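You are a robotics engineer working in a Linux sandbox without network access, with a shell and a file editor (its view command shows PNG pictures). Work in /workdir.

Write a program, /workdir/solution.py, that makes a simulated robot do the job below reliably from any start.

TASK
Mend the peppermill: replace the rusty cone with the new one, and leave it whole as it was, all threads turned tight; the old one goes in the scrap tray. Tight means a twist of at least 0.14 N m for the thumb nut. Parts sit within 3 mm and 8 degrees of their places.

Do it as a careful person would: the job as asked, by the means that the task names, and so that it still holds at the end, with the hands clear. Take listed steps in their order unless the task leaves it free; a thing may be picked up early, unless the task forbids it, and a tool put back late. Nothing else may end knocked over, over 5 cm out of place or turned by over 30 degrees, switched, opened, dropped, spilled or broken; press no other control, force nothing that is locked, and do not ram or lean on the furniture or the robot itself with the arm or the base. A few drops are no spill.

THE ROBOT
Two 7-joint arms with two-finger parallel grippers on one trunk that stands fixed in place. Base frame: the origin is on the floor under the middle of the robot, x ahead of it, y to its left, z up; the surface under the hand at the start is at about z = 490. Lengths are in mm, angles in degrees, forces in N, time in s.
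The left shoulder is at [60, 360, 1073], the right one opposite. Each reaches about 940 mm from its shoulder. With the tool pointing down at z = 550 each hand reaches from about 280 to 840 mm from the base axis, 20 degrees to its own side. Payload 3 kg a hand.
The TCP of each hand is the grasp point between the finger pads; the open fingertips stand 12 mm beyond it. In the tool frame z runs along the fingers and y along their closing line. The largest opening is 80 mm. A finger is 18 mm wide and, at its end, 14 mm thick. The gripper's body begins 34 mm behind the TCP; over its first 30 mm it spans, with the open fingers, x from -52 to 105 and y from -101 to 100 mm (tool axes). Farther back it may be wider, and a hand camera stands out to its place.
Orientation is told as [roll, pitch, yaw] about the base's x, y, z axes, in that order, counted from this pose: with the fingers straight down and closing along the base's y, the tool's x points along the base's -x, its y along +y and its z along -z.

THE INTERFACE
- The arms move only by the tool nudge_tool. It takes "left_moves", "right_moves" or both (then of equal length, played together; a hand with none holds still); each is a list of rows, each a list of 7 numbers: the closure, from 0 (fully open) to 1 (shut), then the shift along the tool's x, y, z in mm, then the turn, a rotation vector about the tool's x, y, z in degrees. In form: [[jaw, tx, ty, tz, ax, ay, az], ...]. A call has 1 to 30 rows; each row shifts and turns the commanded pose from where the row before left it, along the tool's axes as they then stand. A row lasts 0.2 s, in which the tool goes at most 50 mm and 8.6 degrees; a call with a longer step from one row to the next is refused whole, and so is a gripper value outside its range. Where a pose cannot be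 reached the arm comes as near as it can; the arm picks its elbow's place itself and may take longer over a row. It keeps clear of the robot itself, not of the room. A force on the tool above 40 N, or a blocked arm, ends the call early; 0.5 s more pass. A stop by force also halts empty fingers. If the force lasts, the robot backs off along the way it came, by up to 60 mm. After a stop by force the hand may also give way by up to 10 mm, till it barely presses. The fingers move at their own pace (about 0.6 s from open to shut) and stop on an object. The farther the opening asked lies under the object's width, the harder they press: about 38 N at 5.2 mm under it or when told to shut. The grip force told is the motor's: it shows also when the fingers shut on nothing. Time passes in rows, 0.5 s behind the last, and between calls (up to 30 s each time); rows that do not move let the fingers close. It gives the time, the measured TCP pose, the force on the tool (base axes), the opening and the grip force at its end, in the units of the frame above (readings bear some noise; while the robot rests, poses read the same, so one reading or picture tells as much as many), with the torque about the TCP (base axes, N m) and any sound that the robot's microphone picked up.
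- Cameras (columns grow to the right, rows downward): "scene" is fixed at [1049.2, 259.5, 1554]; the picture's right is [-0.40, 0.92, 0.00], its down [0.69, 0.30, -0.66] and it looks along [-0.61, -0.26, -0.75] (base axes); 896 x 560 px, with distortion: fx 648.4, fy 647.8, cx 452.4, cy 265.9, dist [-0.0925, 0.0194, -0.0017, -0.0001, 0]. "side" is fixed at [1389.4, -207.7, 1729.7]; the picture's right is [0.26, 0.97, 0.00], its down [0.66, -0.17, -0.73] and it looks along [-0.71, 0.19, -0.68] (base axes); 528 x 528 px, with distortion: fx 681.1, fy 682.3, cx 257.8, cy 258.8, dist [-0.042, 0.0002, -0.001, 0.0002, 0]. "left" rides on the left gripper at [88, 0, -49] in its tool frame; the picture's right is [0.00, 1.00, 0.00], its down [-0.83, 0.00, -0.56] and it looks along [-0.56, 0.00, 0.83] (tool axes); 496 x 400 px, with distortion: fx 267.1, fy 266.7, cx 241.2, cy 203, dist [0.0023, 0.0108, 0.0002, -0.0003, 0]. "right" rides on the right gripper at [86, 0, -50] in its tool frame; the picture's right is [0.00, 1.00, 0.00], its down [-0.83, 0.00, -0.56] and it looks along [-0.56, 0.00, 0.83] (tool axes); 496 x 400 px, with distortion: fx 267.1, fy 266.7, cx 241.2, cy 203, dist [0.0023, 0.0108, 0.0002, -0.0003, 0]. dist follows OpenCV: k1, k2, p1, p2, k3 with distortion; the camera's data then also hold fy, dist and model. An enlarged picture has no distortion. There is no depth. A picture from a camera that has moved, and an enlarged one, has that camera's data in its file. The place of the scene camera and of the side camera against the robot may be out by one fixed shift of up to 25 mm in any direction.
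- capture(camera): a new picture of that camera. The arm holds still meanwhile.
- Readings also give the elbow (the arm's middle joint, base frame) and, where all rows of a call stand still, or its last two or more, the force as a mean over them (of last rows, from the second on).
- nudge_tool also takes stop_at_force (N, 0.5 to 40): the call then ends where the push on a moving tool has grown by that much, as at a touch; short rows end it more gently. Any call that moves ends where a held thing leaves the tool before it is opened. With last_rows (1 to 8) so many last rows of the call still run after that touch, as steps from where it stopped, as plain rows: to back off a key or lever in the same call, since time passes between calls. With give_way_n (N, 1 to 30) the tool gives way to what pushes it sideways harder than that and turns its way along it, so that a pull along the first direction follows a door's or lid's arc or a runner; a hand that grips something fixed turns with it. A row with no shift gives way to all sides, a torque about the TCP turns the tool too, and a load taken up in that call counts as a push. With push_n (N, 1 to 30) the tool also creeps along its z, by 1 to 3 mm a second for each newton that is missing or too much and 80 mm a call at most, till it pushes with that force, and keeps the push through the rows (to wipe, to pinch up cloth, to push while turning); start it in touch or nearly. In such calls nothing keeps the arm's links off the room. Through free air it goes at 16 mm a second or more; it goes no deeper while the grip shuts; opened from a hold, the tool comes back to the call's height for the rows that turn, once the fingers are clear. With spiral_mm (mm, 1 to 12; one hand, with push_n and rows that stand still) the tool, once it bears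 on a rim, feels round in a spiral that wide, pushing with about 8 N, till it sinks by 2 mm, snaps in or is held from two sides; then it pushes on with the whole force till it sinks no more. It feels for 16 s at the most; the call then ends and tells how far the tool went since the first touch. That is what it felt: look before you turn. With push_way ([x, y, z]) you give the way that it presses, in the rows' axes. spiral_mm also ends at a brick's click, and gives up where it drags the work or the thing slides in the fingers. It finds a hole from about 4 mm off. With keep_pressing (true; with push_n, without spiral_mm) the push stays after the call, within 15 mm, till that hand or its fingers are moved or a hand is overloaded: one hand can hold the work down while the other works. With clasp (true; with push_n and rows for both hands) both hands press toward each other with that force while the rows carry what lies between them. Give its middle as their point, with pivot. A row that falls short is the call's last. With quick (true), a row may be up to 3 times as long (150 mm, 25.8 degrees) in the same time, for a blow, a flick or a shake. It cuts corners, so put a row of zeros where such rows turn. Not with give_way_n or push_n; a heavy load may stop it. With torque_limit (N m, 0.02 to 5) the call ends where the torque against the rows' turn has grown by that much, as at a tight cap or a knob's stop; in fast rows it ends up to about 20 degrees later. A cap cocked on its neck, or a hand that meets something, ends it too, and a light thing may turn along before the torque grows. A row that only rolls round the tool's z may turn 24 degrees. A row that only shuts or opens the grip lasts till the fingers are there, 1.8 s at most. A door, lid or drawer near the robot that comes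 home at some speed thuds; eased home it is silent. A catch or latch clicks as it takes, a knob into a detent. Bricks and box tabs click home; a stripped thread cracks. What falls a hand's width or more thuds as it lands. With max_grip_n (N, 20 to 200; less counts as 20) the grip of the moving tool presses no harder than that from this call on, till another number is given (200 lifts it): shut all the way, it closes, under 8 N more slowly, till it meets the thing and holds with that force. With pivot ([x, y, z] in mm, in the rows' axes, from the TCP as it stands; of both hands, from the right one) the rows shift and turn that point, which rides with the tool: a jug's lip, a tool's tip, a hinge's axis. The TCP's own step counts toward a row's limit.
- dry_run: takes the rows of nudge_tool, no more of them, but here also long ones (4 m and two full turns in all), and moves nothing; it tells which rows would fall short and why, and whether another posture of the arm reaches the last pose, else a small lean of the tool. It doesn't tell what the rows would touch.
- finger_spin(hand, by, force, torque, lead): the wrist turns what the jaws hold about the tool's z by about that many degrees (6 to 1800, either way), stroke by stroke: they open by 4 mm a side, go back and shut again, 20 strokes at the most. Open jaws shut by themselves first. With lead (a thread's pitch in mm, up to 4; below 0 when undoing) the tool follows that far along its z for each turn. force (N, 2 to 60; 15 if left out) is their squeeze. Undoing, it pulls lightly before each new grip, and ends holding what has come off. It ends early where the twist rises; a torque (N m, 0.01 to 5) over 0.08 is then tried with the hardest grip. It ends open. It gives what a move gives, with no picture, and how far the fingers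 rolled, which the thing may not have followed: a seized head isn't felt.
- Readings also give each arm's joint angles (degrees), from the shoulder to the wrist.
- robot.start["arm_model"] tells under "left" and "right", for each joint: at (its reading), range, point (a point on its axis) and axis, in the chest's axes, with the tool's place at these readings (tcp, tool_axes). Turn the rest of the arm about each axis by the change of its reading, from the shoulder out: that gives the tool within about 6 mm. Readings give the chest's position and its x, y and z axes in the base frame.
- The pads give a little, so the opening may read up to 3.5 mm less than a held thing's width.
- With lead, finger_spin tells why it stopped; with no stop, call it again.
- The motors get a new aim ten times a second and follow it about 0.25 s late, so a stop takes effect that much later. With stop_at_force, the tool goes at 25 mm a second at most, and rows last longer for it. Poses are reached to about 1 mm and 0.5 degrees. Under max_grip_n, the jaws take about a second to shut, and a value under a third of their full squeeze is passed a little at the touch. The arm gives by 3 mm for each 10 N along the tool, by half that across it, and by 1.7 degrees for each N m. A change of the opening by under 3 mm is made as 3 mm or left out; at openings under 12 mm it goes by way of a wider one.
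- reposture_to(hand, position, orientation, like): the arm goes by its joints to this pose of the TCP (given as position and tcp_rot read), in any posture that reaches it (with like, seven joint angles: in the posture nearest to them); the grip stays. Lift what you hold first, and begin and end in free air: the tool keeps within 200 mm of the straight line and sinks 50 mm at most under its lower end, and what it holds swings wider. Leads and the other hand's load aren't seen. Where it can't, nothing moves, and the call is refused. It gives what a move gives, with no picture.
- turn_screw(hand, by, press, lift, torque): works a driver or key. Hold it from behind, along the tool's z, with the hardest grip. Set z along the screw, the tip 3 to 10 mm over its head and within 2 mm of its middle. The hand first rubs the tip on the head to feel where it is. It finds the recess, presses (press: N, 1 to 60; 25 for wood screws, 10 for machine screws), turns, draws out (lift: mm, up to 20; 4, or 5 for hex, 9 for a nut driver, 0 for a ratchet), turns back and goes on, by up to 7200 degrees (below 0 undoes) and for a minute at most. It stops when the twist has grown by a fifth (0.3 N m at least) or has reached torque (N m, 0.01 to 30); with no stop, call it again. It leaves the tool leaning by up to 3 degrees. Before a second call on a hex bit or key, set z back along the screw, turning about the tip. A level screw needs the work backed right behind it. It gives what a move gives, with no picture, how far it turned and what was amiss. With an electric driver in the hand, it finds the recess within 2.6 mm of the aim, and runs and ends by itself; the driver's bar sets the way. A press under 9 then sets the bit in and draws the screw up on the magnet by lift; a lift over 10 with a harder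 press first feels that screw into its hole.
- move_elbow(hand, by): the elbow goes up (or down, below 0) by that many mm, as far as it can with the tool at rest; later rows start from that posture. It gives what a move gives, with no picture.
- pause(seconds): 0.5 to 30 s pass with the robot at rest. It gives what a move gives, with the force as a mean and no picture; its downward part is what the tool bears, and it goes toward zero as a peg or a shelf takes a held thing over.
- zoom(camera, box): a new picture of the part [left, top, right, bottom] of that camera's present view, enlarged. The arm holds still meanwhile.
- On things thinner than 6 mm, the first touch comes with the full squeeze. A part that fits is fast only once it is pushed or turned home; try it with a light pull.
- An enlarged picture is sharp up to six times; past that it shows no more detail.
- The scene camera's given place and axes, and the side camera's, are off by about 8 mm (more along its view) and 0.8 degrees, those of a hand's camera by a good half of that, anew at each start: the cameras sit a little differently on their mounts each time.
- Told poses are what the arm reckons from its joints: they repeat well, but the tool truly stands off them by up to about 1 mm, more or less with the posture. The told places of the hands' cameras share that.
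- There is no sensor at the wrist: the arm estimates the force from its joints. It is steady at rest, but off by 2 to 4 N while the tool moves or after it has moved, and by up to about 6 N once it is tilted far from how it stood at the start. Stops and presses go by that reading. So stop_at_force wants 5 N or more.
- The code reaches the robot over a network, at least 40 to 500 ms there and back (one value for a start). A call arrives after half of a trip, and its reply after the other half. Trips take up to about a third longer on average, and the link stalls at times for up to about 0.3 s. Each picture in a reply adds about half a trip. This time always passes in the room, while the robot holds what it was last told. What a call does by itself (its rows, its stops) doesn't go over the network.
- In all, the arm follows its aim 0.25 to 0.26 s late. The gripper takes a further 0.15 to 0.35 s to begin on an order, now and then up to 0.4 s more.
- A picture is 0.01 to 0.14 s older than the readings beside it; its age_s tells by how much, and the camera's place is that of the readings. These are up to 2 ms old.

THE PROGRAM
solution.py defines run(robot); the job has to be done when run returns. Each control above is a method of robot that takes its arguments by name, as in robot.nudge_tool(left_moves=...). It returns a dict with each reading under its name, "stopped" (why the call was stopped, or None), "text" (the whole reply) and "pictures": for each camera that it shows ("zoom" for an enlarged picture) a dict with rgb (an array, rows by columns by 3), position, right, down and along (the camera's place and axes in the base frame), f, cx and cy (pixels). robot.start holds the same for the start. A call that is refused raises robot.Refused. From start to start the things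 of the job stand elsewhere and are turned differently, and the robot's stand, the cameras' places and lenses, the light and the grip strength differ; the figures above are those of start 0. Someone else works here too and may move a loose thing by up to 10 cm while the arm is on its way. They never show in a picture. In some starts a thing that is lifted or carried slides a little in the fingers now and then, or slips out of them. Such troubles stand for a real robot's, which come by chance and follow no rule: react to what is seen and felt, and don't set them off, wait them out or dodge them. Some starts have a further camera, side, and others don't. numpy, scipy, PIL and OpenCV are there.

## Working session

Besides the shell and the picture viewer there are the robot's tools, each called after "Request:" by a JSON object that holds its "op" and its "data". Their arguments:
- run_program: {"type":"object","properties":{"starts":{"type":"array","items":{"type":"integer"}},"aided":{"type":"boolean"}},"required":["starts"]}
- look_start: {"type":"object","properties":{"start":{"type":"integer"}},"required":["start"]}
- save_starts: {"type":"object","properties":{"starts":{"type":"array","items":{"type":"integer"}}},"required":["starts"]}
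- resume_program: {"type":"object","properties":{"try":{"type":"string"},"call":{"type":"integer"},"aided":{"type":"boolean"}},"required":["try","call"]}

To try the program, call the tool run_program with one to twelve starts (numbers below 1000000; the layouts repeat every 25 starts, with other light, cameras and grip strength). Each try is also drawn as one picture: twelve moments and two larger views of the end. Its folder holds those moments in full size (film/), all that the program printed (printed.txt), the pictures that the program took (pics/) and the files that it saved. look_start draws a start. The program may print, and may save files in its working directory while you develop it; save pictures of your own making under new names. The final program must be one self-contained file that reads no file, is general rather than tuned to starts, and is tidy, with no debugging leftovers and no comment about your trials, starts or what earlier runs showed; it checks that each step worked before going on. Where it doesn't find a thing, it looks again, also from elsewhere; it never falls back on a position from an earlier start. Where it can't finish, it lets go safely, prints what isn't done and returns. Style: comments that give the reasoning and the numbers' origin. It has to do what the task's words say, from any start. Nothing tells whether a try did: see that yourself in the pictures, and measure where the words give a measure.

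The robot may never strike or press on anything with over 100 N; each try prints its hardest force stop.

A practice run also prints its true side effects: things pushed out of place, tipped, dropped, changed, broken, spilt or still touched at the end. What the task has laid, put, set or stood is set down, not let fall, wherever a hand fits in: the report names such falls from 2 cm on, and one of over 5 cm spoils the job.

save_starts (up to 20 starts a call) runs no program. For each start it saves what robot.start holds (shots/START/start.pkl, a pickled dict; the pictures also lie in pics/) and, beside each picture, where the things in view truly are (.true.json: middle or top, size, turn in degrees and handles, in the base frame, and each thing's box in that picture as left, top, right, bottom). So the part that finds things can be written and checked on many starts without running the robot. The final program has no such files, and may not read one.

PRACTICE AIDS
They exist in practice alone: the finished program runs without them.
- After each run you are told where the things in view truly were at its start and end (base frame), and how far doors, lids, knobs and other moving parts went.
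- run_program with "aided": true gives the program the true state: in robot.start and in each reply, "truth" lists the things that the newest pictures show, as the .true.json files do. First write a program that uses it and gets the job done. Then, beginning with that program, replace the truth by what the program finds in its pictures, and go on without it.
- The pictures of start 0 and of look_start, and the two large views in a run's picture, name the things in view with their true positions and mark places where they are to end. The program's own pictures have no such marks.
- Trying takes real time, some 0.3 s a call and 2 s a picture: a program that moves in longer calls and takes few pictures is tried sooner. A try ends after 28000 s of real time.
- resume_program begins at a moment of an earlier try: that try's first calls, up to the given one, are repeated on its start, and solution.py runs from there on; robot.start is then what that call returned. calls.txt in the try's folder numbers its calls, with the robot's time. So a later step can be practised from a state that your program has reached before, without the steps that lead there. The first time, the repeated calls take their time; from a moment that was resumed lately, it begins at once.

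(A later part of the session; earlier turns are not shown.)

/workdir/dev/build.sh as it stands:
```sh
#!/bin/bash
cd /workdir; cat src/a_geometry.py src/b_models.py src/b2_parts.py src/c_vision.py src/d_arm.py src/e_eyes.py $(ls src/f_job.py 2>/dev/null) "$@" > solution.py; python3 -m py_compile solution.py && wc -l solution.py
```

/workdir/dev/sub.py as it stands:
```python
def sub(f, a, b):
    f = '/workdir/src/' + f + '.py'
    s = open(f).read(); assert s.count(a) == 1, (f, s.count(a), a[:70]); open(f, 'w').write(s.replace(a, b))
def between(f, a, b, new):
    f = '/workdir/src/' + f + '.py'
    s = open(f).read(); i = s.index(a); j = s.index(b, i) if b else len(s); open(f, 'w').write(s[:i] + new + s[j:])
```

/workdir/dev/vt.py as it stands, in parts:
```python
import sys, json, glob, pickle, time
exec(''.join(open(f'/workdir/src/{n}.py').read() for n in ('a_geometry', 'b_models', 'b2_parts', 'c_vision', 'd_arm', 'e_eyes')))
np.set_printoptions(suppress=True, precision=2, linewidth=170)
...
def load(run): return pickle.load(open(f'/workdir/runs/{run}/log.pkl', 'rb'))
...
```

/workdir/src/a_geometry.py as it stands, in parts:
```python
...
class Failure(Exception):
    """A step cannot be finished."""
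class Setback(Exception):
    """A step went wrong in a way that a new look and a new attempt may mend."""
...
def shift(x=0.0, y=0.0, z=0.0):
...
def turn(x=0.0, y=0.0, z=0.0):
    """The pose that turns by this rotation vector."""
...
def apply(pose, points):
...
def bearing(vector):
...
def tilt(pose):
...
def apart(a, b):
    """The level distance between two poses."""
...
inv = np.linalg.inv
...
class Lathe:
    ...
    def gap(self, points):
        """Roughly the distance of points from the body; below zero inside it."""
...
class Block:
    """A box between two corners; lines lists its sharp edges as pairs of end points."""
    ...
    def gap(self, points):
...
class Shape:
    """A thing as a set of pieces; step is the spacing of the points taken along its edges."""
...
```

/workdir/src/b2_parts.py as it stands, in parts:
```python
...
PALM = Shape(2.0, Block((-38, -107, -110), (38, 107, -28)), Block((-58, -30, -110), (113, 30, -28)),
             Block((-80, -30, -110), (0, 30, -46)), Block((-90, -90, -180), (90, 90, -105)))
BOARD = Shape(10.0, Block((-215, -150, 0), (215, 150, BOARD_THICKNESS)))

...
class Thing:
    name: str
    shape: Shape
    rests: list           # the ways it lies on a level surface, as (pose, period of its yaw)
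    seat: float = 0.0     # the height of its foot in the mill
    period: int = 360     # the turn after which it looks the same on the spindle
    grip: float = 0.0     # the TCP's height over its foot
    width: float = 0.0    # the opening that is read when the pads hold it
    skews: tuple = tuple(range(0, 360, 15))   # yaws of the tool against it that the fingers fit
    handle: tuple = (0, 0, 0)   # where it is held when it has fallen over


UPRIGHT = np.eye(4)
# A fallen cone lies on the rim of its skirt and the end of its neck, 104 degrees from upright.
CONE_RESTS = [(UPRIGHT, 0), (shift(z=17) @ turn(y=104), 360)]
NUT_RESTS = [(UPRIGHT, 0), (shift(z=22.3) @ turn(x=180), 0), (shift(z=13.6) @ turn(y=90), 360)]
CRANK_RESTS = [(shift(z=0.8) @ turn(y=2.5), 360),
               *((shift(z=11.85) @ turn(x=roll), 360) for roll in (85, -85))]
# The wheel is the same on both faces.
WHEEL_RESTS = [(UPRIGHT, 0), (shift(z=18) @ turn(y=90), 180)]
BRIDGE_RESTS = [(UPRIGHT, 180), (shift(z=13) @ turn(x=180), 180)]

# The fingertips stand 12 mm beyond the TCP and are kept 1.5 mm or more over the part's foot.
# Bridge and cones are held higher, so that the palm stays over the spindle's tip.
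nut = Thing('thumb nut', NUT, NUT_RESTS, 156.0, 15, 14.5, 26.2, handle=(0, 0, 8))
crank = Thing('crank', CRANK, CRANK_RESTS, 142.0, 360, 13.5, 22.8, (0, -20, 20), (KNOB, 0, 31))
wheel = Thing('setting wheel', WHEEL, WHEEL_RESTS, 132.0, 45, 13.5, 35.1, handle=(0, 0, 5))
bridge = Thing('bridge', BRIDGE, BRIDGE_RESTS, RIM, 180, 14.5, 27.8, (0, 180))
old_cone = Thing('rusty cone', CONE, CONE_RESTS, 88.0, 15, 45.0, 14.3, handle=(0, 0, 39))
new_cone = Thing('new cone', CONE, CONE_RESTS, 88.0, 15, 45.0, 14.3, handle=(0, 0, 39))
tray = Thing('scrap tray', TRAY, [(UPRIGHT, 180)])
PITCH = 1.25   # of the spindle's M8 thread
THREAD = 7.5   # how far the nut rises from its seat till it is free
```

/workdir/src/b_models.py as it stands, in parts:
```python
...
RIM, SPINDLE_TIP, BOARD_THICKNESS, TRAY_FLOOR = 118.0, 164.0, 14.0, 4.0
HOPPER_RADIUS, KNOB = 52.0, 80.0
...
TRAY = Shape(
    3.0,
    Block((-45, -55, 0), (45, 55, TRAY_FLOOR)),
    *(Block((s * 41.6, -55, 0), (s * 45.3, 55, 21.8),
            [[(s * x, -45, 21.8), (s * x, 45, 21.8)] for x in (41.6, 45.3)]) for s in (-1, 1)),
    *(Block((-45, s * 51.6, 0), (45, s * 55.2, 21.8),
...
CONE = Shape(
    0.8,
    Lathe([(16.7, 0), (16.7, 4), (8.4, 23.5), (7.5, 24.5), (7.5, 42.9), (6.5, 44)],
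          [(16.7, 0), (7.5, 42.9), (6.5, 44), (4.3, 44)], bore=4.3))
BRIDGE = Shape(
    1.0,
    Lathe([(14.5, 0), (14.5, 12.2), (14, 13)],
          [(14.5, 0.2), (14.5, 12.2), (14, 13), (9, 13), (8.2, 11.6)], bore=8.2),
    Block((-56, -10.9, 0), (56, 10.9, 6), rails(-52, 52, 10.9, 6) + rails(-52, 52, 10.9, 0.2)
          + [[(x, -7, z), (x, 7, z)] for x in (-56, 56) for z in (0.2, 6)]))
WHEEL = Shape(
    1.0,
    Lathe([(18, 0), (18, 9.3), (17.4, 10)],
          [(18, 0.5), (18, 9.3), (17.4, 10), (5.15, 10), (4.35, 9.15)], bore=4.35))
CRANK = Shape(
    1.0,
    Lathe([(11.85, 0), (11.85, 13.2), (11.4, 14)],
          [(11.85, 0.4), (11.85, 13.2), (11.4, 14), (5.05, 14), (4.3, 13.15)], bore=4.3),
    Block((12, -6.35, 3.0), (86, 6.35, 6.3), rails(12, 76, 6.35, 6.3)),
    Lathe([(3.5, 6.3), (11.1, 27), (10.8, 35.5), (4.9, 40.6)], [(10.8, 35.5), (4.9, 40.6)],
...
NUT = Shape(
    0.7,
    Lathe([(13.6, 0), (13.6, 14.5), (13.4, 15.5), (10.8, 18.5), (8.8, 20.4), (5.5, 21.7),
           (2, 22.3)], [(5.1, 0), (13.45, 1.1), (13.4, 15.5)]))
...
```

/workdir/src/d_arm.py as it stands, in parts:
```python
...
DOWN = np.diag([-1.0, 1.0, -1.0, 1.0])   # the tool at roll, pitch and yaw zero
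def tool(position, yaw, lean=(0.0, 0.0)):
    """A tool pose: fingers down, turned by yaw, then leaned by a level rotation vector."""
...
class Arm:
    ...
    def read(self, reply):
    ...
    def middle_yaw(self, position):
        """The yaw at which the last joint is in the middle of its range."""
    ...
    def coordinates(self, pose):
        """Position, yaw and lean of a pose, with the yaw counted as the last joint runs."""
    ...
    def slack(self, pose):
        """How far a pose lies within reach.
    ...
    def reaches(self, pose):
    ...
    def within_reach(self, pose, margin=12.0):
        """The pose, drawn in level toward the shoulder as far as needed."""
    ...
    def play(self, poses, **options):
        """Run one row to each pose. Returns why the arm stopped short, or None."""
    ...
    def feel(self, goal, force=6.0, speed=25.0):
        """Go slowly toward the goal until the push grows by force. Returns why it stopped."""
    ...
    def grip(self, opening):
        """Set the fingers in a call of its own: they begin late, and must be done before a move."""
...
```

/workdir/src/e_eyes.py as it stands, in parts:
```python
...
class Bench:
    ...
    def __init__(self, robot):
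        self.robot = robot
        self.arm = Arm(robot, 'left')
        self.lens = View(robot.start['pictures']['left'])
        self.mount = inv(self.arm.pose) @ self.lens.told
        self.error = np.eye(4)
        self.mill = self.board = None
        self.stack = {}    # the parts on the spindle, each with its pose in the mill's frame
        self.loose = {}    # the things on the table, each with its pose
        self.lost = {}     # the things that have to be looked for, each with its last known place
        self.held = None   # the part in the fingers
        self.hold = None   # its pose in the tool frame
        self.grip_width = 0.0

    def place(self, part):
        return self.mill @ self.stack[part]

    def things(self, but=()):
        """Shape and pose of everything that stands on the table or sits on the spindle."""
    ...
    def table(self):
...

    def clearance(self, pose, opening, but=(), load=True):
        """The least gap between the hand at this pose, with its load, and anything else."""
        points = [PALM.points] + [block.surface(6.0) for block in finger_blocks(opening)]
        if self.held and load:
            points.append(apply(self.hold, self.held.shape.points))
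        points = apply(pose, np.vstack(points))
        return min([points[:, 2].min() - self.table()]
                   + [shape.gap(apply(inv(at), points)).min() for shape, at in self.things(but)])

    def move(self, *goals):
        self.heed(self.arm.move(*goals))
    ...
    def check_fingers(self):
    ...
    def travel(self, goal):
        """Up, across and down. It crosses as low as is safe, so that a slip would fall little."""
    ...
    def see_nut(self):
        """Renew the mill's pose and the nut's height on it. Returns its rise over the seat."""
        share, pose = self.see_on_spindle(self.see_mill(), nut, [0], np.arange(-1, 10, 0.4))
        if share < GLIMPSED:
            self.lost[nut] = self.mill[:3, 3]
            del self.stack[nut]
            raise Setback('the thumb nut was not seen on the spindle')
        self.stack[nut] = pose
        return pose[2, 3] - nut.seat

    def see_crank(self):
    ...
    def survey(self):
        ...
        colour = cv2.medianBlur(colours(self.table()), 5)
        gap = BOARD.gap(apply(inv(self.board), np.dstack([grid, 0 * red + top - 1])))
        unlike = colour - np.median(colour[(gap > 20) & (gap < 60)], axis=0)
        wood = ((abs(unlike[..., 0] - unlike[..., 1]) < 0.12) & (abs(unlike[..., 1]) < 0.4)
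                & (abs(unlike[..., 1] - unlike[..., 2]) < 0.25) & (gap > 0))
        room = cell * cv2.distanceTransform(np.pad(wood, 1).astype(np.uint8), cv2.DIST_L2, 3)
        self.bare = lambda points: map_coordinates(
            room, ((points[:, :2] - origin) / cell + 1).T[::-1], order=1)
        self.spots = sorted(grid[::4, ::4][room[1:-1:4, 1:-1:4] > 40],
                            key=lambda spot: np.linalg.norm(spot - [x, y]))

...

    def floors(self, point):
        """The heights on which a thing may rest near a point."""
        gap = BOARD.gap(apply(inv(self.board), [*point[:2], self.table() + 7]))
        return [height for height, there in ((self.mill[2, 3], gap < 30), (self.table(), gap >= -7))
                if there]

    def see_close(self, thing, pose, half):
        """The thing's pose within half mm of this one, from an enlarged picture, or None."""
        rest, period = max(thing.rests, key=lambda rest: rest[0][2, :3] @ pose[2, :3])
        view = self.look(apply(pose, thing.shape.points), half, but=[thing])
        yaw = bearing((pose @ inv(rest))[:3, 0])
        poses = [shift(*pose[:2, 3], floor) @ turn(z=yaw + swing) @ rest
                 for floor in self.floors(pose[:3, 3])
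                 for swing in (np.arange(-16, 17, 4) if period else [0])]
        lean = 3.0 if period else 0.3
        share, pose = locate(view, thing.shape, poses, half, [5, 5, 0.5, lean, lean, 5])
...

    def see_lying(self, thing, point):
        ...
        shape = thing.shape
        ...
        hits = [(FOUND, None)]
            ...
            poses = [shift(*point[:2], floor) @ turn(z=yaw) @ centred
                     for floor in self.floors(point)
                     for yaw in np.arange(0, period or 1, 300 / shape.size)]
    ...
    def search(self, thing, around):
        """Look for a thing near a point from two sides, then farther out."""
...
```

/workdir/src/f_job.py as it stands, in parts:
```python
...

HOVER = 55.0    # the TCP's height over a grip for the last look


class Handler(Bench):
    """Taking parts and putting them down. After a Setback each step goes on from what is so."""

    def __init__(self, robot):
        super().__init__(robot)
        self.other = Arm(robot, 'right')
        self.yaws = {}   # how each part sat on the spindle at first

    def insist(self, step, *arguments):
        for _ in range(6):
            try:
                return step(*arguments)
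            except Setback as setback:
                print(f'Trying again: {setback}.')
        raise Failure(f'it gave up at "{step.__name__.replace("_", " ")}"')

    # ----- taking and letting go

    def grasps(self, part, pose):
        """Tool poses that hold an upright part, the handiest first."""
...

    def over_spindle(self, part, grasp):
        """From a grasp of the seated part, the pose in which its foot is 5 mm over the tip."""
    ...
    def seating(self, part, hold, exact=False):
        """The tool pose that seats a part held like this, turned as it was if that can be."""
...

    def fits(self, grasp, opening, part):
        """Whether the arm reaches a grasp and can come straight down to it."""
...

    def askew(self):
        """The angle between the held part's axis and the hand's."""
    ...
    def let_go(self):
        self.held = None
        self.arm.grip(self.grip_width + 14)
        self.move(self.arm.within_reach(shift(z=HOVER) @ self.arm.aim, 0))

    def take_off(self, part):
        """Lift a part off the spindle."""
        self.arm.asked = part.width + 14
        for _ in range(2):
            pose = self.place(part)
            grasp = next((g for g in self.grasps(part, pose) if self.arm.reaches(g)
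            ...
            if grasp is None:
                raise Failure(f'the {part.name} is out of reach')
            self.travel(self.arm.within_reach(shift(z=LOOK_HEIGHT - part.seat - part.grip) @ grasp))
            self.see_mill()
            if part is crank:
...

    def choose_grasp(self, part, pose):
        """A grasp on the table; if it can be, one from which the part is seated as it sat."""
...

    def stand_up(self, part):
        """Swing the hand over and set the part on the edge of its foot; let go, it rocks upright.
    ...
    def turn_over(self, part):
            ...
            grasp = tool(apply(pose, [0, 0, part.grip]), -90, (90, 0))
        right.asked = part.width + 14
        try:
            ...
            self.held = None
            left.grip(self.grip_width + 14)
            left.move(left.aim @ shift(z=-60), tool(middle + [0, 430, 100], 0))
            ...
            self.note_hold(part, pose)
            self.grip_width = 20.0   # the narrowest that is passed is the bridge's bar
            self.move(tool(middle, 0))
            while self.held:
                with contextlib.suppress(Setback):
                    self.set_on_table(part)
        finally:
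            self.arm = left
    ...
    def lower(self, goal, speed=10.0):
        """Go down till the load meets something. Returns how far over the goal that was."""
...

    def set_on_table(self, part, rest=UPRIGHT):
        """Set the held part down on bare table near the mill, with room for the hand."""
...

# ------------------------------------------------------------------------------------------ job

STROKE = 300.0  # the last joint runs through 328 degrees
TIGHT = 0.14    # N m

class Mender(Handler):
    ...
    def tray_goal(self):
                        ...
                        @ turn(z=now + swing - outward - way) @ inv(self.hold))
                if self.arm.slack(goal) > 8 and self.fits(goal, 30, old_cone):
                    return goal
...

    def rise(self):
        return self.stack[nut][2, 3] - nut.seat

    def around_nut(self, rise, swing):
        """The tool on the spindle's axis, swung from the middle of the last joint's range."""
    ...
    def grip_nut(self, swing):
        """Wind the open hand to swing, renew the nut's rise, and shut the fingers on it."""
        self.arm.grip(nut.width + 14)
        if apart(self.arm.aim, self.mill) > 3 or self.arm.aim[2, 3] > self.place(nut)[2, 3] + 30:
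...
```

```bash
cd /workdir && for s in 5 7 9 11 14 15 17 18 19 23; do echo -n "== $s: first/last rise "; awk '/SEE see_mill/{m=$8} /SEE see_on_spindle NUT/{if (!f) f=$8-m; l=$8-m} END{printf "%.2f %.2f\n", f, l}' runs/017_start$s/log.txt; awk '/STEP tighten/{f=1; printf "\n"} /STEP crank_yaw/{f=0} f' runs/017_start$s/log.txt | grep " N1 .* o 2[56]" | sed -e 's/.*Tz //; s/ o.*//' | tr '\n' ' '; echo; done
```

```text
== 5: first/last rise 155.98 156.40
0.11 -0.04 0.07 -0.11 0.13 0.07 0.21 0.18 0.4 0.38 
== 7: first/last rise 156.04 156.43
0.08 0.03 0.03 0.26 0.15 0.22 0.25 
== 9: first/last rise 156.37 156.47
-0.05 0.15 0.28 0.17 0.45 0.09 0.21 0.26 0.46 0.22 0.25 0.48 
== 11: first/last rise 156.22 156.48
-0.09 -0.21 -0.17 0.15 0.21 0.17 0.37 
== 14: first/last rise 156.30 156.64
0.07 0.0 0.23 0.25 0.4 0.25 0.48 
== 15: first/last rise 156.16 156.37
0.12 0.19 0.38 0.4 0.21 0.25 0.24 0.28 0.21 0.35 0.33 0.25 0.18 0.34 0.36 0.14 0.22 0.38 0.43 0.06 0.42 0.35 0.26 0.12 0.23 0.35 0.16 0.4 0.35 0.15 0.18 0.14 0.18 0.26 0.29 0.28 0.3 0.22 0.27 0.27 0.19 0.3 0.21 0.13 0.35 0.46 0.23 0.07 0.39 0.34 0.2 0.21 0.35 0.17 -0.07 0.31 0.34 0.1 0.15 0.42 0.27 0.09 
== 17: first/last rise 156.11 156.48
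0.0 0.11 0.19 0.18 0.12 0.18 0.24 0.23 0.34 -0.19 0.14 0.26 0.36 0.06 0.09 0.31 0.24 0.16 0.59 
== 18: first/last rise 156.25 156.49
0.11 0.05 0.11 0.12 0.5 0.25 0.4 
== 19: first/last rise 156.23 156.42
0.0 0.27 0.32 0.37 0.28 
== 23: first/last rise 156.18 156.36
-0.01 0.05 0.08 -0.06 -0.04 0.04 0.28 0.15 0.2 -0.02 -0.1 0.01 -0.02 -0.02 -0.07 0.01 0.05 -0.02 -0.1 0.06 0.09 0.29 0.22 0.01 0.22 0.14 0.26 0.19 
```

```bash
cd /workdir && cat > /tmp/tq.py <<'E'
import pickle,sys,re,numpy as np
for run in sys.argv[1:]:
    L=pickle.load(open(f'runs/{run}/log.pkl','rb')); txt=open(f'runs/{run}/log.txt').read().split('\n')
    i=[k for k,l in enumerate(txt) if 'STEP tighten' in l][0]; c0=int(txt[i].split('|')[0])
    tz={}
    for l in txt[i:]:
        m=re.match(r'(\d+)\|.* N1 .*\] \[\S+ \S+ (\S+)\] F .* Tz (\S+) o 2[56]',l.replace(',',''))
        if m: tz[int(m[1])]=(float(m[2]),float(m[3]))
    out=[]
    for r in L:
        if r['call']>c0 and r['tag']=='see_mill':
            t=r['truth']['thumb nut']; m=r['truth']['peppermill']
            if not out: print(run, {k:v for k,v in t.items() if k not in('name',)})
            h=tz.get(r['call']-1,(np.nan,np.nan))
            out.append('%.0f/%.0f/%.2f'%(h[0], (t['yaw_deg'] if 'yaw_deg' in t else t.get('turn',0))-(m['yaw_deg'] if 'yaw_deg' in m else m.get('turn',0)),h[1]))
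    print(' '.join(out[:26]))
E
python3 /tmp/tq.py 017_start7
```

```text
017_start7 {'centre': [729.0, 122.0, 952.0], 'size': [27.0, 27.0, 22.0], 'yaw': 106.0, 'tilt': 0, 'foot_top_z': [941.0, 963.0]}
nan/0/nan nan/0/nan 56/0/0.26 46/0/0.15 36/0/0.22 nan/0/nan
```

```bash
cd /workdir && sed -i "s/(t\['yaw_deg'\] if 'yaw_deg' in t else t.get('turn',0))-(m\['yaw_deg'\] if 'yaw_deg' in m else m.get('turn',0))/t['yaw']-m['yaw']/; s/if not out: print.*/if not out: print(run)/" /tmp/tq.py && python3 /tmp/tq.py 017_start{5,7,9,11,14,15,17,18,19,23} 016_start0
```

```text
017_start5
nan/287/nan nan/287/nan 49/247/0.13 30/228/0.21 20/224/0.18 10/224/0.40 nan/224/nan
017_start7
nan/169/nan nan/169/nan 56/139/0.26 46/136/0.15 36/129/0.22 nan/126/nan
017_start9
nan/-26/nan nan/-26/nan 77/-29/0.15 67/-36/0.28 57/-40/0.17 47/-40/0.45 27/-40/0.21 17/-40/0.26 7/-40/0.46 -3/-40/0.22 -13/-40/0.25 nan/-40/nan
017_start11
nan/257/nan nan/257/nan 54/228/0.15 45/218/0.21 34/210/0.17 nan/211/nan
017_start14
nan/87/nan nan/87/nan 54/67/0.23 44/57/0.25 34/54/0.40 24/54/0.25 nan/54/nan
017_start15
nan/29/nan nan/29/nan 70/20/0.19 60/14/0.38 50/14/0.40 39/14/0.21 29/14/0.25 20/14/0.24 10/14/0.28 -1/14/0.21 -10/14/0.35 -20/14/0.33 -30/14/0.25 -41/14/0.18 -50/14/0.34 -60/14/0.36 -81/14/0.22 -90/14/0.38 -100/14/0.43 -120/14/0.42 -130/14/0.35 -141/14/0.26 -160/14/0.23 -170/14/0.35 179/14/0.16 170/14/0.40
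017_start17
nan/176/nan nan/176/nan 72/166/0.11 62/157/0.19 52/147/0.18 42/144/0.12 33/144/0.18 22/144/0.24 12/144/0.23 3/144/0.34 -18/144/0.14 -28/144/0.26 -38/144/0.36 -58/144/0.09 -68/144/0.31 -78/144/0.24 -88/144/0.16 nan/144/nan
017_start18
nan/164/nan nan/164/nan 44/128/0.50 34/129/0.25 nan/129/nan
017_start19
nan/74/nan nan/74/nan 70/68/0.27 60/63/0.32 50/63/0.37 nan/63/nan
017_start23
nan/-16/nan nan/-16/nan 74/-26/0.05 64/-36/0.08 34/294/0.04 24/286/0.28 14/283/0.15 nan/277/nan nan/277/nan nan/277/nan nan/36/nan nan/36/nan nan/36/nan nan/36/nan nan/36/nan 64/16/0.01 54/6/-0.02 44/-4/-0.02 24/-24/0.01 14/-34/0.05 4/-44/-0.02 -16/296/0.06 -26/286/0.09 -36/277/0.29 nan/276/nan nan/276/nan
016_start0
nan/96/nan nan/96/nan 60/76/0.19 50/66/0.23 21/54/0.21 10/54/0.12 0/54/0.17 -10/54/0.21 -20/54/0.20 -29/54/0.18 -50/54/0.20 -60/54/0.26 -70/53/0.23 -80/53/0.17 -90/53/0.24 -100/53/0.30 -110/53/0.11 -120/53/0.15 -129/53/0.33 -140/53/0.14 -160/53/0.18 -170/54/0.30 -180/54/0.13 160/54/0.27 151/54/0.33 nan/54/nan
```

```bash
cd /workdir && for s in 5 7 9 11 14 15 17 18 19 23; do echo -n "$s down: "; awk '/STEP screw_down/{f=1} f' runs/017_start$s/log.txt | grep "N1[0-9] {'torque_limit': 0.3" | sed -e 's/.*Tz //; s/ o.*//' | tr '\n' ' '; echo -n " | up: "; grep "N1[0-9] {'torque_limit': 0.45" runs/017_start$s/log.txt | sed -e 's/.*Tz //; s/ o.*//' | tr '\n' ' '; echo -n "| open +roll: ";  awk '/STEP screw_down/{f=1} f' runs/017_start$s/log.txt | grep " N1[34]  " | sed -e 's/.*Tz //; s/ o.*//' | head -7 | tr '\n' ' '; echo; done
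```

```text
5 down: 0.06 0.12 -0.03 -0.14 0.01 -0.01 -0.08  | up: 0.25 -0.06 0.23 0.08 -0.04 -0.06 0.12 | open +roll: 0.09 -0.1 0.08 -0.16 0.02 0.09 
7 down: -0.05 0.14 -0.14 -0.04 0.0 -0.09  | up: -0.08 -0.07 -0.08 0.14 0.06 -0.15 0.03 | open +roll: -0.05 -0.22 -0.09 0.09 0.09 -0.08 -0.03 
9 down: 0.01 0.04 0.08 0.13 0.07 0.01 0.09  | up: 0.01 -0.02 -0.03 -0.16 0.16 0.13 -0.05 | open +roll: 0.09 0.01 -0.09 0.1 -0.15 -0.05 0.08 
11 down: -0.1 -0.13 -0.05 -0.17 -0.07 -0.18  | up: -0.11 -0.04 -0.09 0.01 -0.1 -0.1 -0.04 | open +roll: -0.09 -0.18 -0.16 -0.03 -0.06 -0.06 
14 down: 0.13 0.16 0.02 0.15 0.0 0.07  | up: 0.13 0.2 0.06 0.21 -0.01 0.08 0.18 | open +roll: 0.14 0.04 0.22 -0.13 0.36 0.11 
15 down: 0.09 0.07 0.11 0.05 0.04 0.15  | up: 0.01 0.06 -0.01 0.08 0.07 0.08 0.06 | open +roll: 0.07 0.08 -0.02 -0.02 0.02 0.06 0.01 
17 down: -0.06 0.03 0.02 0.04 0.01 0.02  | up: -0.06 -0.04 -0.09 0.04 0.14 -0.12 -0.11 | open +roll: 0.17 -0.14 -0.07 -0.19 -0.04 0.01 -0.1 
18 down: 0.06 0.04 0.02 0.06 0.16 0.04  | up: -0.01 -0.04 -0.06 0.15 0.07 0.09 0.09 | open +roll: 0.01 0.03 -0.02 -0.02 0.04 0.04 -0.02 
19 down: 0.04 -0.06 0.0 0.05 0.05 0.05  | up: 0.0 -0.09 -0.06 -0.13 -0.04 -0.09 0.0 | open +roll: -0.07 0.04 -0.12 -0.08 -0.01 -0.05 0.0 
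23 down: -0.07 -0.07 -0.12 -0.09 -0.11  | up: -0.04 -0.1 -0.01 -0.13 -0.08 -0.09 -0.05 | open +roll: -0.09 -0.12 -0.14 -0.17 -0.08 -0.09 -0.1 
```

```bash
cd /workdir && cp -r src /tmp/src_017 && python3 - <<'E'
exec(open('dev/sub.py').read())
# ---- models
sub('b_models', """    3.0,
    Block((-45, -55, 0), (45, 55, TRAY_FLOOR)),
    *(Block""", """    3.0,
    *(Block""")
between('b2_parts', "    width: float = 0.0 ", None, '''    skews: tuple = tuple(range(0, 360, 15))   # yaws of the tool against it that the fingers fit
    handles: tuple = ()   # (point, axis) of each shank or bar by which it can be carried

    def rest(self, pose):
        """The way of lying that is nearest to this pose, and the period of its yaw."""
        return max(self.rests, key=lambda rest: rest[0][2, :3] @ pose[2, :3])

    def span(self, hold):
        """Middle and width of what is between the pads; they give by 0.8 mm in all."""
        x, y, z = apply(hold, self.shape.points).T
        y = y[(abs(x) < 9) & (abs(y) < 30) & (abs(z - 3) < 9)]
        return ((y.max() + y.min()) / 2, y.max() - y.min() - 0.8) if len(y) else (0.0, 0.0)


UPRIGHT = np.eye(4)
# A fallen cone lies on the rim of its skirt and the end of its neck, 104 degrees from upright.
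CONE_RESTS = [(UPRIGHT, 0), (shift(z=17) @ turn(y=104), 360)]
NUT_RESTS = [(UPRIGHT, 0), (shift(z=22.3) @ turn(x=180), 0), (shift(z=13.6) @ turn(y=90), 360)]
CRANK_RESTS = [(shift(z=0.8) @ turn(y=2.5), 360),
               *((shift(z=11.85) @ turn(x=roll), 360) for roll in (85, -85))]
# The wheel is the same on both faces.
WHEEL_RESTS = [(UPRIGHT, 0), (shift(z=18) @ turn(y=90), 180)]
BRIDGE_RESTS = [(UPRIGHT, 180), (shift(z=13) @ turn(x=180), 180)]

# The fingertips stand 12 mm beyond the TCP and are kept 1.5 mm or more over the part's foot.
# Bridge and cones are held higher, so that the palm stays over the spindle's tip.
X, Z = 0, 2
nut = Thing('thumb nut', NUT, NUT_RESTS, 156.0, 15, 14.5, handles=[((0, 0, 8), Z)])
crank = Thing('crank', CRANK, CRANK_RESTS, 142.0, 360, 13.5, (0, -20, 20),
              [((KNOB, 0, 31), Z), ((0, 0, 9), Z), ((45, 0, 4.7), X)])
wheel = Thing('setting wheel', WHEEL, WHEEL_RESTS, 132.0, 45, 13.5, handles=[((0, 0, 5), Z)])
bridge = Thing('bridge', BRIDGE, BRIDGE_RESTS, RIM, 180, 14.5, (0, 180),
               [((x, 0, 3), X) for x in (0, 27, -27, 46, -46)])
old_cone = Thing('rusty cone', CONE, CONE_RESTS, 88.0, 15, 45.0, handles=[((0, 0, 39), Z)])
new_cone = Thing('new cone', CONE, CONE_RESTS, 88.0, 15, 45.0, handles=[((0, 0, 39), Z)])
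tray = Thing('scrap tray', TRAY, [(UPRIGHT, 180)])
NUT_WIDTH = 26.2   # the opening that is read when the pads hold the nut
PITCH = 1.25       # of the spindle's M8 thread
THREAD = 7.5       # how far the nut rises from its seat till it is free
''')
sub('b_models', "Block((-90, -90, -180), (90, 90, -105)))", "Block((-90, -90, -240), (90, 90, -105)))")

# ---- eyes
between('e_eyes', "    def floors(self, point):", "    def see_close(", '''    def floors(self, thing, point):
        """The heights on which a thing may rest near a point."""
        def outside(pose, *half):
            return max(abs(apply(inv(pose), point)[:2]) - half)

        # The board's outline is good to about 10 mm, and a rough point to 20 mm.
        edge = outside(self.board, *BOARD_HALF)
        heights = [self.mill[2, 3]] * (edge < 30) + [self.table()] * (edge > -30)
        if thing is not tray and tray in self.loose and outside(self.loose[tray], 45, 55) < 0:
            heights.append(self.loose[tray][2, 3] + TRAY_FLOOR)
        return heights

'''.replace("(edge < 30)", "int(edge < 30)").replace("(edge > -30)", "int(edge > -30)"))
sub('b_models', "BOARD = Shape(10.0, Block((-215, -150, 0), (215, 150, BOARD_THICKNESS)))", "BOARD_HALF = (215, 150)\nBOARD = Shape(10.0, Block((-BOARD_HALF[0], -BOARD_HALF[1], 0), (*BOARD_HALF, BOARD_THICKNESS)))")
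sub('e_eyes', "rest, period = max(thing.rests, key=lambda rest: rest[0][2, :3] @ pose[2, :3])", "rest, period = thing.rest(pose)")
sub('e_eyes', "self.floors(pose[:3, 3])", "self.floors(thing, apply(pose, thing.shape.middle))")
sub('e_eyes', "self.floors(point)", "self.floors(thing, point)")
sub('e_eyes', """        self.grip_width = 0.0

""", """        self.grip_width = 0.0
        self.nut_bias = None   # how much too high the pictures show the nut
        self.bare = None   # gives the distance from points to the edge of the bare table top
        self.spots = []    # where a part may be laid

""")
sub('e_eyes', """        self.stack[nut] = pose
        return pose[2, 3] - nut.seat
""", """        if self.nut_bias is None:   # at the first look it is still tight on its seat
            self.nut_bias = pose[2, 3] - nut.seat
        self.stack[nut] = shift(z=-self.nut_bias) @ pose
        return self.rise()

    def rise(self):
        return self.stack[nut][2, 3] - nut.seat
""")
sub('f_job', """    def rise(self):
        return self.stack[nut][2, 3] - nut.seat

""", "")
sub('e_eyes', """        self.spots = sorted(grid[::4, ::4][room[1:-1:4, 1:-1:4] > 40],
                            key=lambda spot: np.linalg.norm(spot - [x, y]))""", """        # The robot's side of the mill comes first: a part that rolls off there stays in reach.
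        self.spots = sorted(grid[::4, ::4][room[1:-1:4, 1:-1:4] > 40],
                            key=lambda spot: np.linalg.norm(spot - [x - 150, y + 40]))""")
sub('e_eyes', "    def clearance(self, pose, opening, but=(), load=True):", "    def clearance(self, pose, opening, load=True):")
sub('e_eyes', "for shape, at in self.things(but)])\n\n    def move", "for shape, at in self.things()])\n\n    def move")

# ---- handling
between('f_job', "    def grasps(self, part, pose):", "    def over_spindle", '''    def grasps(self, part, pose, yaw=None):
        """Tool poses that hold an upright part, those nearest to this yaw of the tool first."""
        yaw = self.arm.coordinates(self.arm.aim)[3] if yaw is None else yaw
        for lean in (0, 10, -10, 20, -20) if part.shape is CONE else (0,):
            poses = [pose @ shift(z=part.grip) @ turn(z=skew) @ turn(y=lean) @ DOWN
                     for skew in part.skews]
            if part is not crank:
                poses.sort(key=lambda grasp: abs(self.arm.coordinates(grasp)[3] - yaw))
            yield from poses

''')
between('f_job', "    def fits(self, grasp", "    def askew", '''    def fits(self, grasp, opening):
        """Whether the arm reaches a grasp and can come straight down to it."""
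        return all(self.arm.reaches(pose) and self.clearance(pose, opening, load=False) > 0.3
                   for pose in (shift(z=rise) @ grasp for rise in (0, 25, HOVER)))

    def close_on(self, part, pose, grasp):
        """Come down around the part, shut the fingers and check that they hold it."""
        opening = self.arm.asked
        self.move(shift(z=28) @ grasp)
        if self.arm.feel(grasp, 7.0):
            self.move(shift(z=HOVER) @ grasp)
            raise Setback(f'the fingers met something at the {part.name}')
        self.arm.play([grasp] * 2)
        self.arm.grip(0.0)
        if abs(self.arm.opening - (opening - ROOM)) > 2.5:
            self.arm.grip(opening)
            self.move(shift(z=HOVER) @ grasp)
            raise Setback(f'the fingers did not close on the {part.name}')
        self.note_hold(part, pose)

    def note_hold(self, part, pose):
        self.stack.pop(part, None)
        self.loose.pop(part, None)
        self.held, self.hold, self.grip_width = part, inv(self.arm.pose) @ pose, self.arm.opening
        self.hold[1, 3] -= part.span(self.hold)[0]   # the pads draw it onto their middle plane

''')
sub('f_job', "HOVER = 55.0    # the TCP's height over a grip for the last look\n", '''HOVER = 55.0    # the TCP's height over a grip for the last look
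ROOM = 14.0     # how much wider than a part the fingers open to take it or let it go


def opening_for(part, pose, grasp):
    return part.span(inv(grasp) @ pose)[1] + ROOM


def leaned_grasp(part, pose, point, yaw, lean):
    """A grasp at a point of a part, with the fingertips a millimetre or more over its floor.

    Above zero, lean tips the hand away from its camera. Over a table there is room for that from
    -21 to 39 degrees.
    """
    x, y, z = apply(pose, point)
    floor, a = apply(pose, part.shape.points)[:, 2].min(), math.radians(abs(lean))
    z = max(z, floor + 12 * math.cos(a) + 9 * math.sin(a) + 1.2)
    return shift(x, y, z) @ turn(z=yaw) @ turn(y=lean) @ DOWN
''')
sub('f_job', "self.arm.grip(self.grip_width + 14)\n        self.move(self.arm.within", "self.arm.grip(self.grip_width + ROOM)\n        self.move(self.arm.within")
sub('f_job', """        self.arm.asked = part.width + 14
        for _ in range(2):
""", """        for _ in range(2):
""")
sub('f_job', """                raise Failure(f'the {part.name} is out of reach')
""", """                raise Failure(f'the {part.name} is out of reach')
            self.arm.asked = opening_for(part, pose, grasp)
""")
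between('f_job', "    def choose_grasp(", "    def stand_up", '''    def useful_grasps(self, part, pose):
        """Grasps on the table from which a part can be seated, stood up or turned over."""
        if tilt(pose) < 45:
            # The nut is taken with the hand wound up for its first turn.
            wound = self.arm.middle_yaw(self.mill[:3, 3]) + STROKE / 2
            grasps = self.grasps(part, pose, wound if part is nut else None)
        elif tilt(pose) > 135:
            floor = apply(pose, part.shape.points)[:, 2].min()
            grasps = self.grasps(part, shift(*pose[:2, 3], floor) @ turn(z=bearing(pose[:3, 0])))
        else:   # on its side: the hand leans toward the part's top as far as it can
            grasps = (leaned_grasp(part, pose, part.handles[0][0], bearing(pose[:3, 2]) + back, lean)
                      for back, lean in ((0, 39), (180, -21), (0, 35), (180, -17), (0, 31)))
        return (grasp for grasp in grasps if self.fits(grasp, opening_for(part, pose, grasp)))

    def rescue_grasps(self, part, pose):
        """Grasps that only serve to fetch a part from beside the mill or from far out."""
        for lean, (point, axis) in itertools.product((0, 10, -10, 20, -20, 30, 39), part.handles):
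            along = pose[:3, axis]
            for swing in range(0, 360, 15 if abs(along[2]) > 0.7 else 180):
                grasp = leaned_grasp(part, pose, point, bearing(along) + swing, lean)
                if self.fits(grasp, opening_for(part, pose, grasp)):
                    yield grasp

    def choose_grasp(self, part, pose):
        """A useful grasp or None; if it can be, one from which the part is seated as it sat."""
        grasps = self.useful_grasps(part, pose)
        if tilt(pose) < 45 and part in (bridge, wheel, crank):
            return min(grasps, default=None, key=lambda grasp: [
                self.seating(part, inv(grasp) @ pose, exact) is None for exact in (True, False)])
        return next(grasps, None)

    def pick_up(self, part):
        """Take a part from the table. One that lies awkwardly is first laid in a better place."""
        for _ in range(6):
            pose = self.loose[part]
            useful = self.choose_grasp(part, pose)
            grasp = next(self.rescue_grasps(part, pose), None) if useful is None else useful
            if grasp is None:
                raise Failure(f'the hand cannot get at the {part.name}')
            self.arm.asked = opening_for(part, pose, grasp)
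            self.travel(shift(z=HOVER) @ grasp)
            seen = self.see_close(part, pose, 12)
            if seen is None:
                self.search(part, pose[:3, 3])
                continue
            self.loose[part] = seen
            if apart(seen, pose) < 4 and abs(bearing((seen @ inv(pose))[:3, 0])) < 5:
                self.close_on(part, seen, seen @ inv(pose) @ grasp)
                self.move(self.arm.within_reach(shift(z=25) @ self.arm.aim, 0))
                if useful is not None:
                    return
                self.set_on_table(part, part.rest(seen)[0])
        raise Setback(f'the {part.name} did not stay where it was seen')

    # ----- parts that have fallen over

''')
sub('f_job', "right.asked = part.width + 14", "right.asked = opening_for(part, pose, grasp)")
sub('f_job', "left.grip(self.grip_width + 14)", "left.grip(self.grip_width + ROOM)")
sub('f_job', """            self.grip_width = 20.0   # the narrowest that is passed is the bridge's bar
            self.move(tool(middle, 0))
            while self.held:
                with contextlib.suppress(Setback):
                    self.set_on_table(part)
""", """            self.grip_width = part.span(self.hold)[1]
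            self.move(tool(middle, 0))
            self.insist(self.unload)
""")
between('f_job', "    def set_on_table(", "# ------------------------------------------------------------------------------------------ job", '''    def free_place(self, part, rest):
        """Where to lay the held part like this, with room to take it again.

        Returns the tool's pose for that, and the pose in which the part will settle.
        """
        now = bearing((self.arm.aim @ self.hold @ inv(rest))[:3, 0])
        others = self.things(but=[BOARD])
        for spot, swing in itertools.product(self.spots, (0, 45, -45, 90, -90, 135, -135, 180)):
            place = shift(*spot, self.table()) @ turn(z=now + swing)
            points, goal = apply(place @ rest, part.shape.points), place @ rest @ inv(self.hold)
            # If the part has slid up between the fingers, their tips meet the table first.
            tips = apply(goal, [(x, y, 12) for x in (-9, 9) for y in (-40, 40)])[:, 2].min()
            goal = shift(z=max(self.table() + 1 - tips, 0)) @ goal
            settled = place @ part.rest(rest)[0]
            if (self.bare(points).min() > 25 and self.arm.slack(goal) > 40
                    and all(shape.gap(apply(inv(at), points)).min() > 50 for shape, at in others)
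                    and self.fits(goal, self.grip_width + ROOM)
                    and self.clearance(shift(z=15) @ goal, 60, load=False) > 12
                    and next(self.useful_grasps(part, settled), None) is not None):
                return goal, settled
        raise Failure(f'there is no room for the {part.name}')

    def set_on_table(self, part, rest=UPRIGHT):
        """Set the held part down on bare table near the mill."""
        goal, settled = self.free_place(part, rest)
        # The last 50 mm are felt for, in case something has been put there.
        self.travel(shift(z=50) @ goal)
        stopped = self.arm.feel(shift(z=10) @ goal, 6.0)
        self.check_fingers()
        if stopped or abs(self.lower(goal)) > 5.9:
            self.spots = [spot for spot in self.spots if apart(shift(*spot), settled) > 40]
            self.move(shift(z=30) @ self.arm.aim)
            raise Setback(f'the {part.name} did not meet the table where it should')
        self.loose[part] = settled
        self.let_go()

    def unload(self):
        """Free the hand of what it holds, laying that down the way up that it is."""
        if self.held:
            self.set_on_table(self.held, self.held.rest(self.arm.aim @ self.hold)[0])


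''')
sub('f_job', "STROKE = 300.0  # the last joint runs through 328 degrees\n", "")
sub('f_job', "ROOM = 14.0 ", "STROKE = 300.0  # the last joint runs through 328 degrees\nROOM = 14.0 ")
sub('f_job', "self.fits(goal, 30, old_cone)", "self.fits(goal, self.grip_width + ROOM)")
s=open('src/f_job.py').read().replace('nut.width + 14','NUT_WIDTH + ROOM').replace('nut.width','NUT_WIDTH'); open('src/f_job.py','w').write(s)
E
grep -n "width" src/*.py | grep -v "grip_width\|NUT_WIDTH"; sed -n '/^class Mender/,/def scrap/p' src/f_job.py
```

```text
src/b2_parts.py:31:        """Middle and width of what is between the pads; they give by 0.8 mm in all."""
src/f_job.py:62:        if abs(self.arm.opening - part.width) > 2.5:
src/f_job.py:87:        self.arm.asked = part.width + 14
src/f_job.py:108:        grasps = [grasp for grasp in grasps if self.fits(grasp, part.width + 14, part)]
src/f_job.py:121:            self.arm.asked = part.width + 14
src/f_job.py:178:        right.asked = part.width + 14
src/f_job.py:218:                    and self.fits(goal, part.width + 14, part)
src/f_job.py:363:        self.arm.grip(nut.width + 14)
src/f_job.py:375:        if abs(self.arm.opening - nut.width) > 2.5:
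src/f_job.py:376:            self.arm.grip(nut.width + 14)
src/f_job.py:429:                self.arm.grip(nut.width + 14)
src/f_job.py:456:        self.arm.grip(nut.width + 14)
class Mender(Handler):
    """The steps of the job."""

    def take(self, part):
        """Get a part into the fingers, upright, from wherever it is."""
        for _ in range(6):
            if part in self.lost:
                self.find_lost(part)
            if part in self.loose:
                self.pick_up(part)
            elif part is nut and part in self.stack:
                self.unscrew()
            elif part in self.stack:
                self.take_off(part)
            if self.askew() < 25:
                return
            self.see_hold()
            (self.stand_up if self.askew() < 135 else self.turn_over)(part)
        raise Failure(f'the {part.name} cannot be set upright')

    def park(self, part):
        self.take(part)
        self.see_hold()
        self.set_on_table(part)

    def scrap(self):Traceback (most recent call last):
  File "<stdin>", line 47, in <module>
  File "<string>", line 3, in sub
AssertionError: ('/workdir/src/b_models.py', 0, 'Block((-90, -90, -180), (90, 90, -105)))')
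```

```bash
cd /workdir && grep -n "^PALM\|^BOARD \|^PADS_OFF" src/*.py; head -8 src/b2_parts.py; ls /tmp/bash_jobs.$UID/ | tail -2
```

```text
src/b2_parts.py:10:PALM = Shape(2.0, Block((-38, -107, -110), (38, 107, -28)), Block((-58, -30, -110), (113, 30, -28)),
src/b2_parts.py:12:BOARD = Shape(10.0, Block((-215, -150, 0), (215, 150, BOARD_THICKNESS)))
src/b_models.py:55:PADS_OFF = 0.37   # the pads' middle plane lies this far along the tool's y


def finger_blocks(opening):
    """The whole fingers in the tool frame; they thicken outward toward the palm."""
    return [Block((-half, side * opening / 2, z0), (half, side * (opening / 2 + thick), z1))
            for side in (-1, 1) for half, thick, z0, z1 in ((9, 15, -6, 12), (11, 27, -34, -6))]


c3140398f987
```

```bash
ls -la /tmp/bash_jobs.$UID/*/ | head; cd /workdir; diff <(cat /tmp/src_017/*.py) <(cat src/*.py) | grep -c "^[<>]"
```

```text
total 16
drwx------ 2 agent agent 4096 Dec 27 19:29 .
drwx------ 3 agent agent 4096 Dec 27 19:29 ..
-rw-r--r-- 1 agent agent    5 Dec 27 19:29 pid
-rw-r--r-- 1 agent agent    0 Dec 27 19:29 stderr
-rw-r--r-- 1 agent agent    0 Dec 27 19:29 stdout
-rw-r--r-- 1 agent agent  311 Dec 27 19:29 waiter
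34
```

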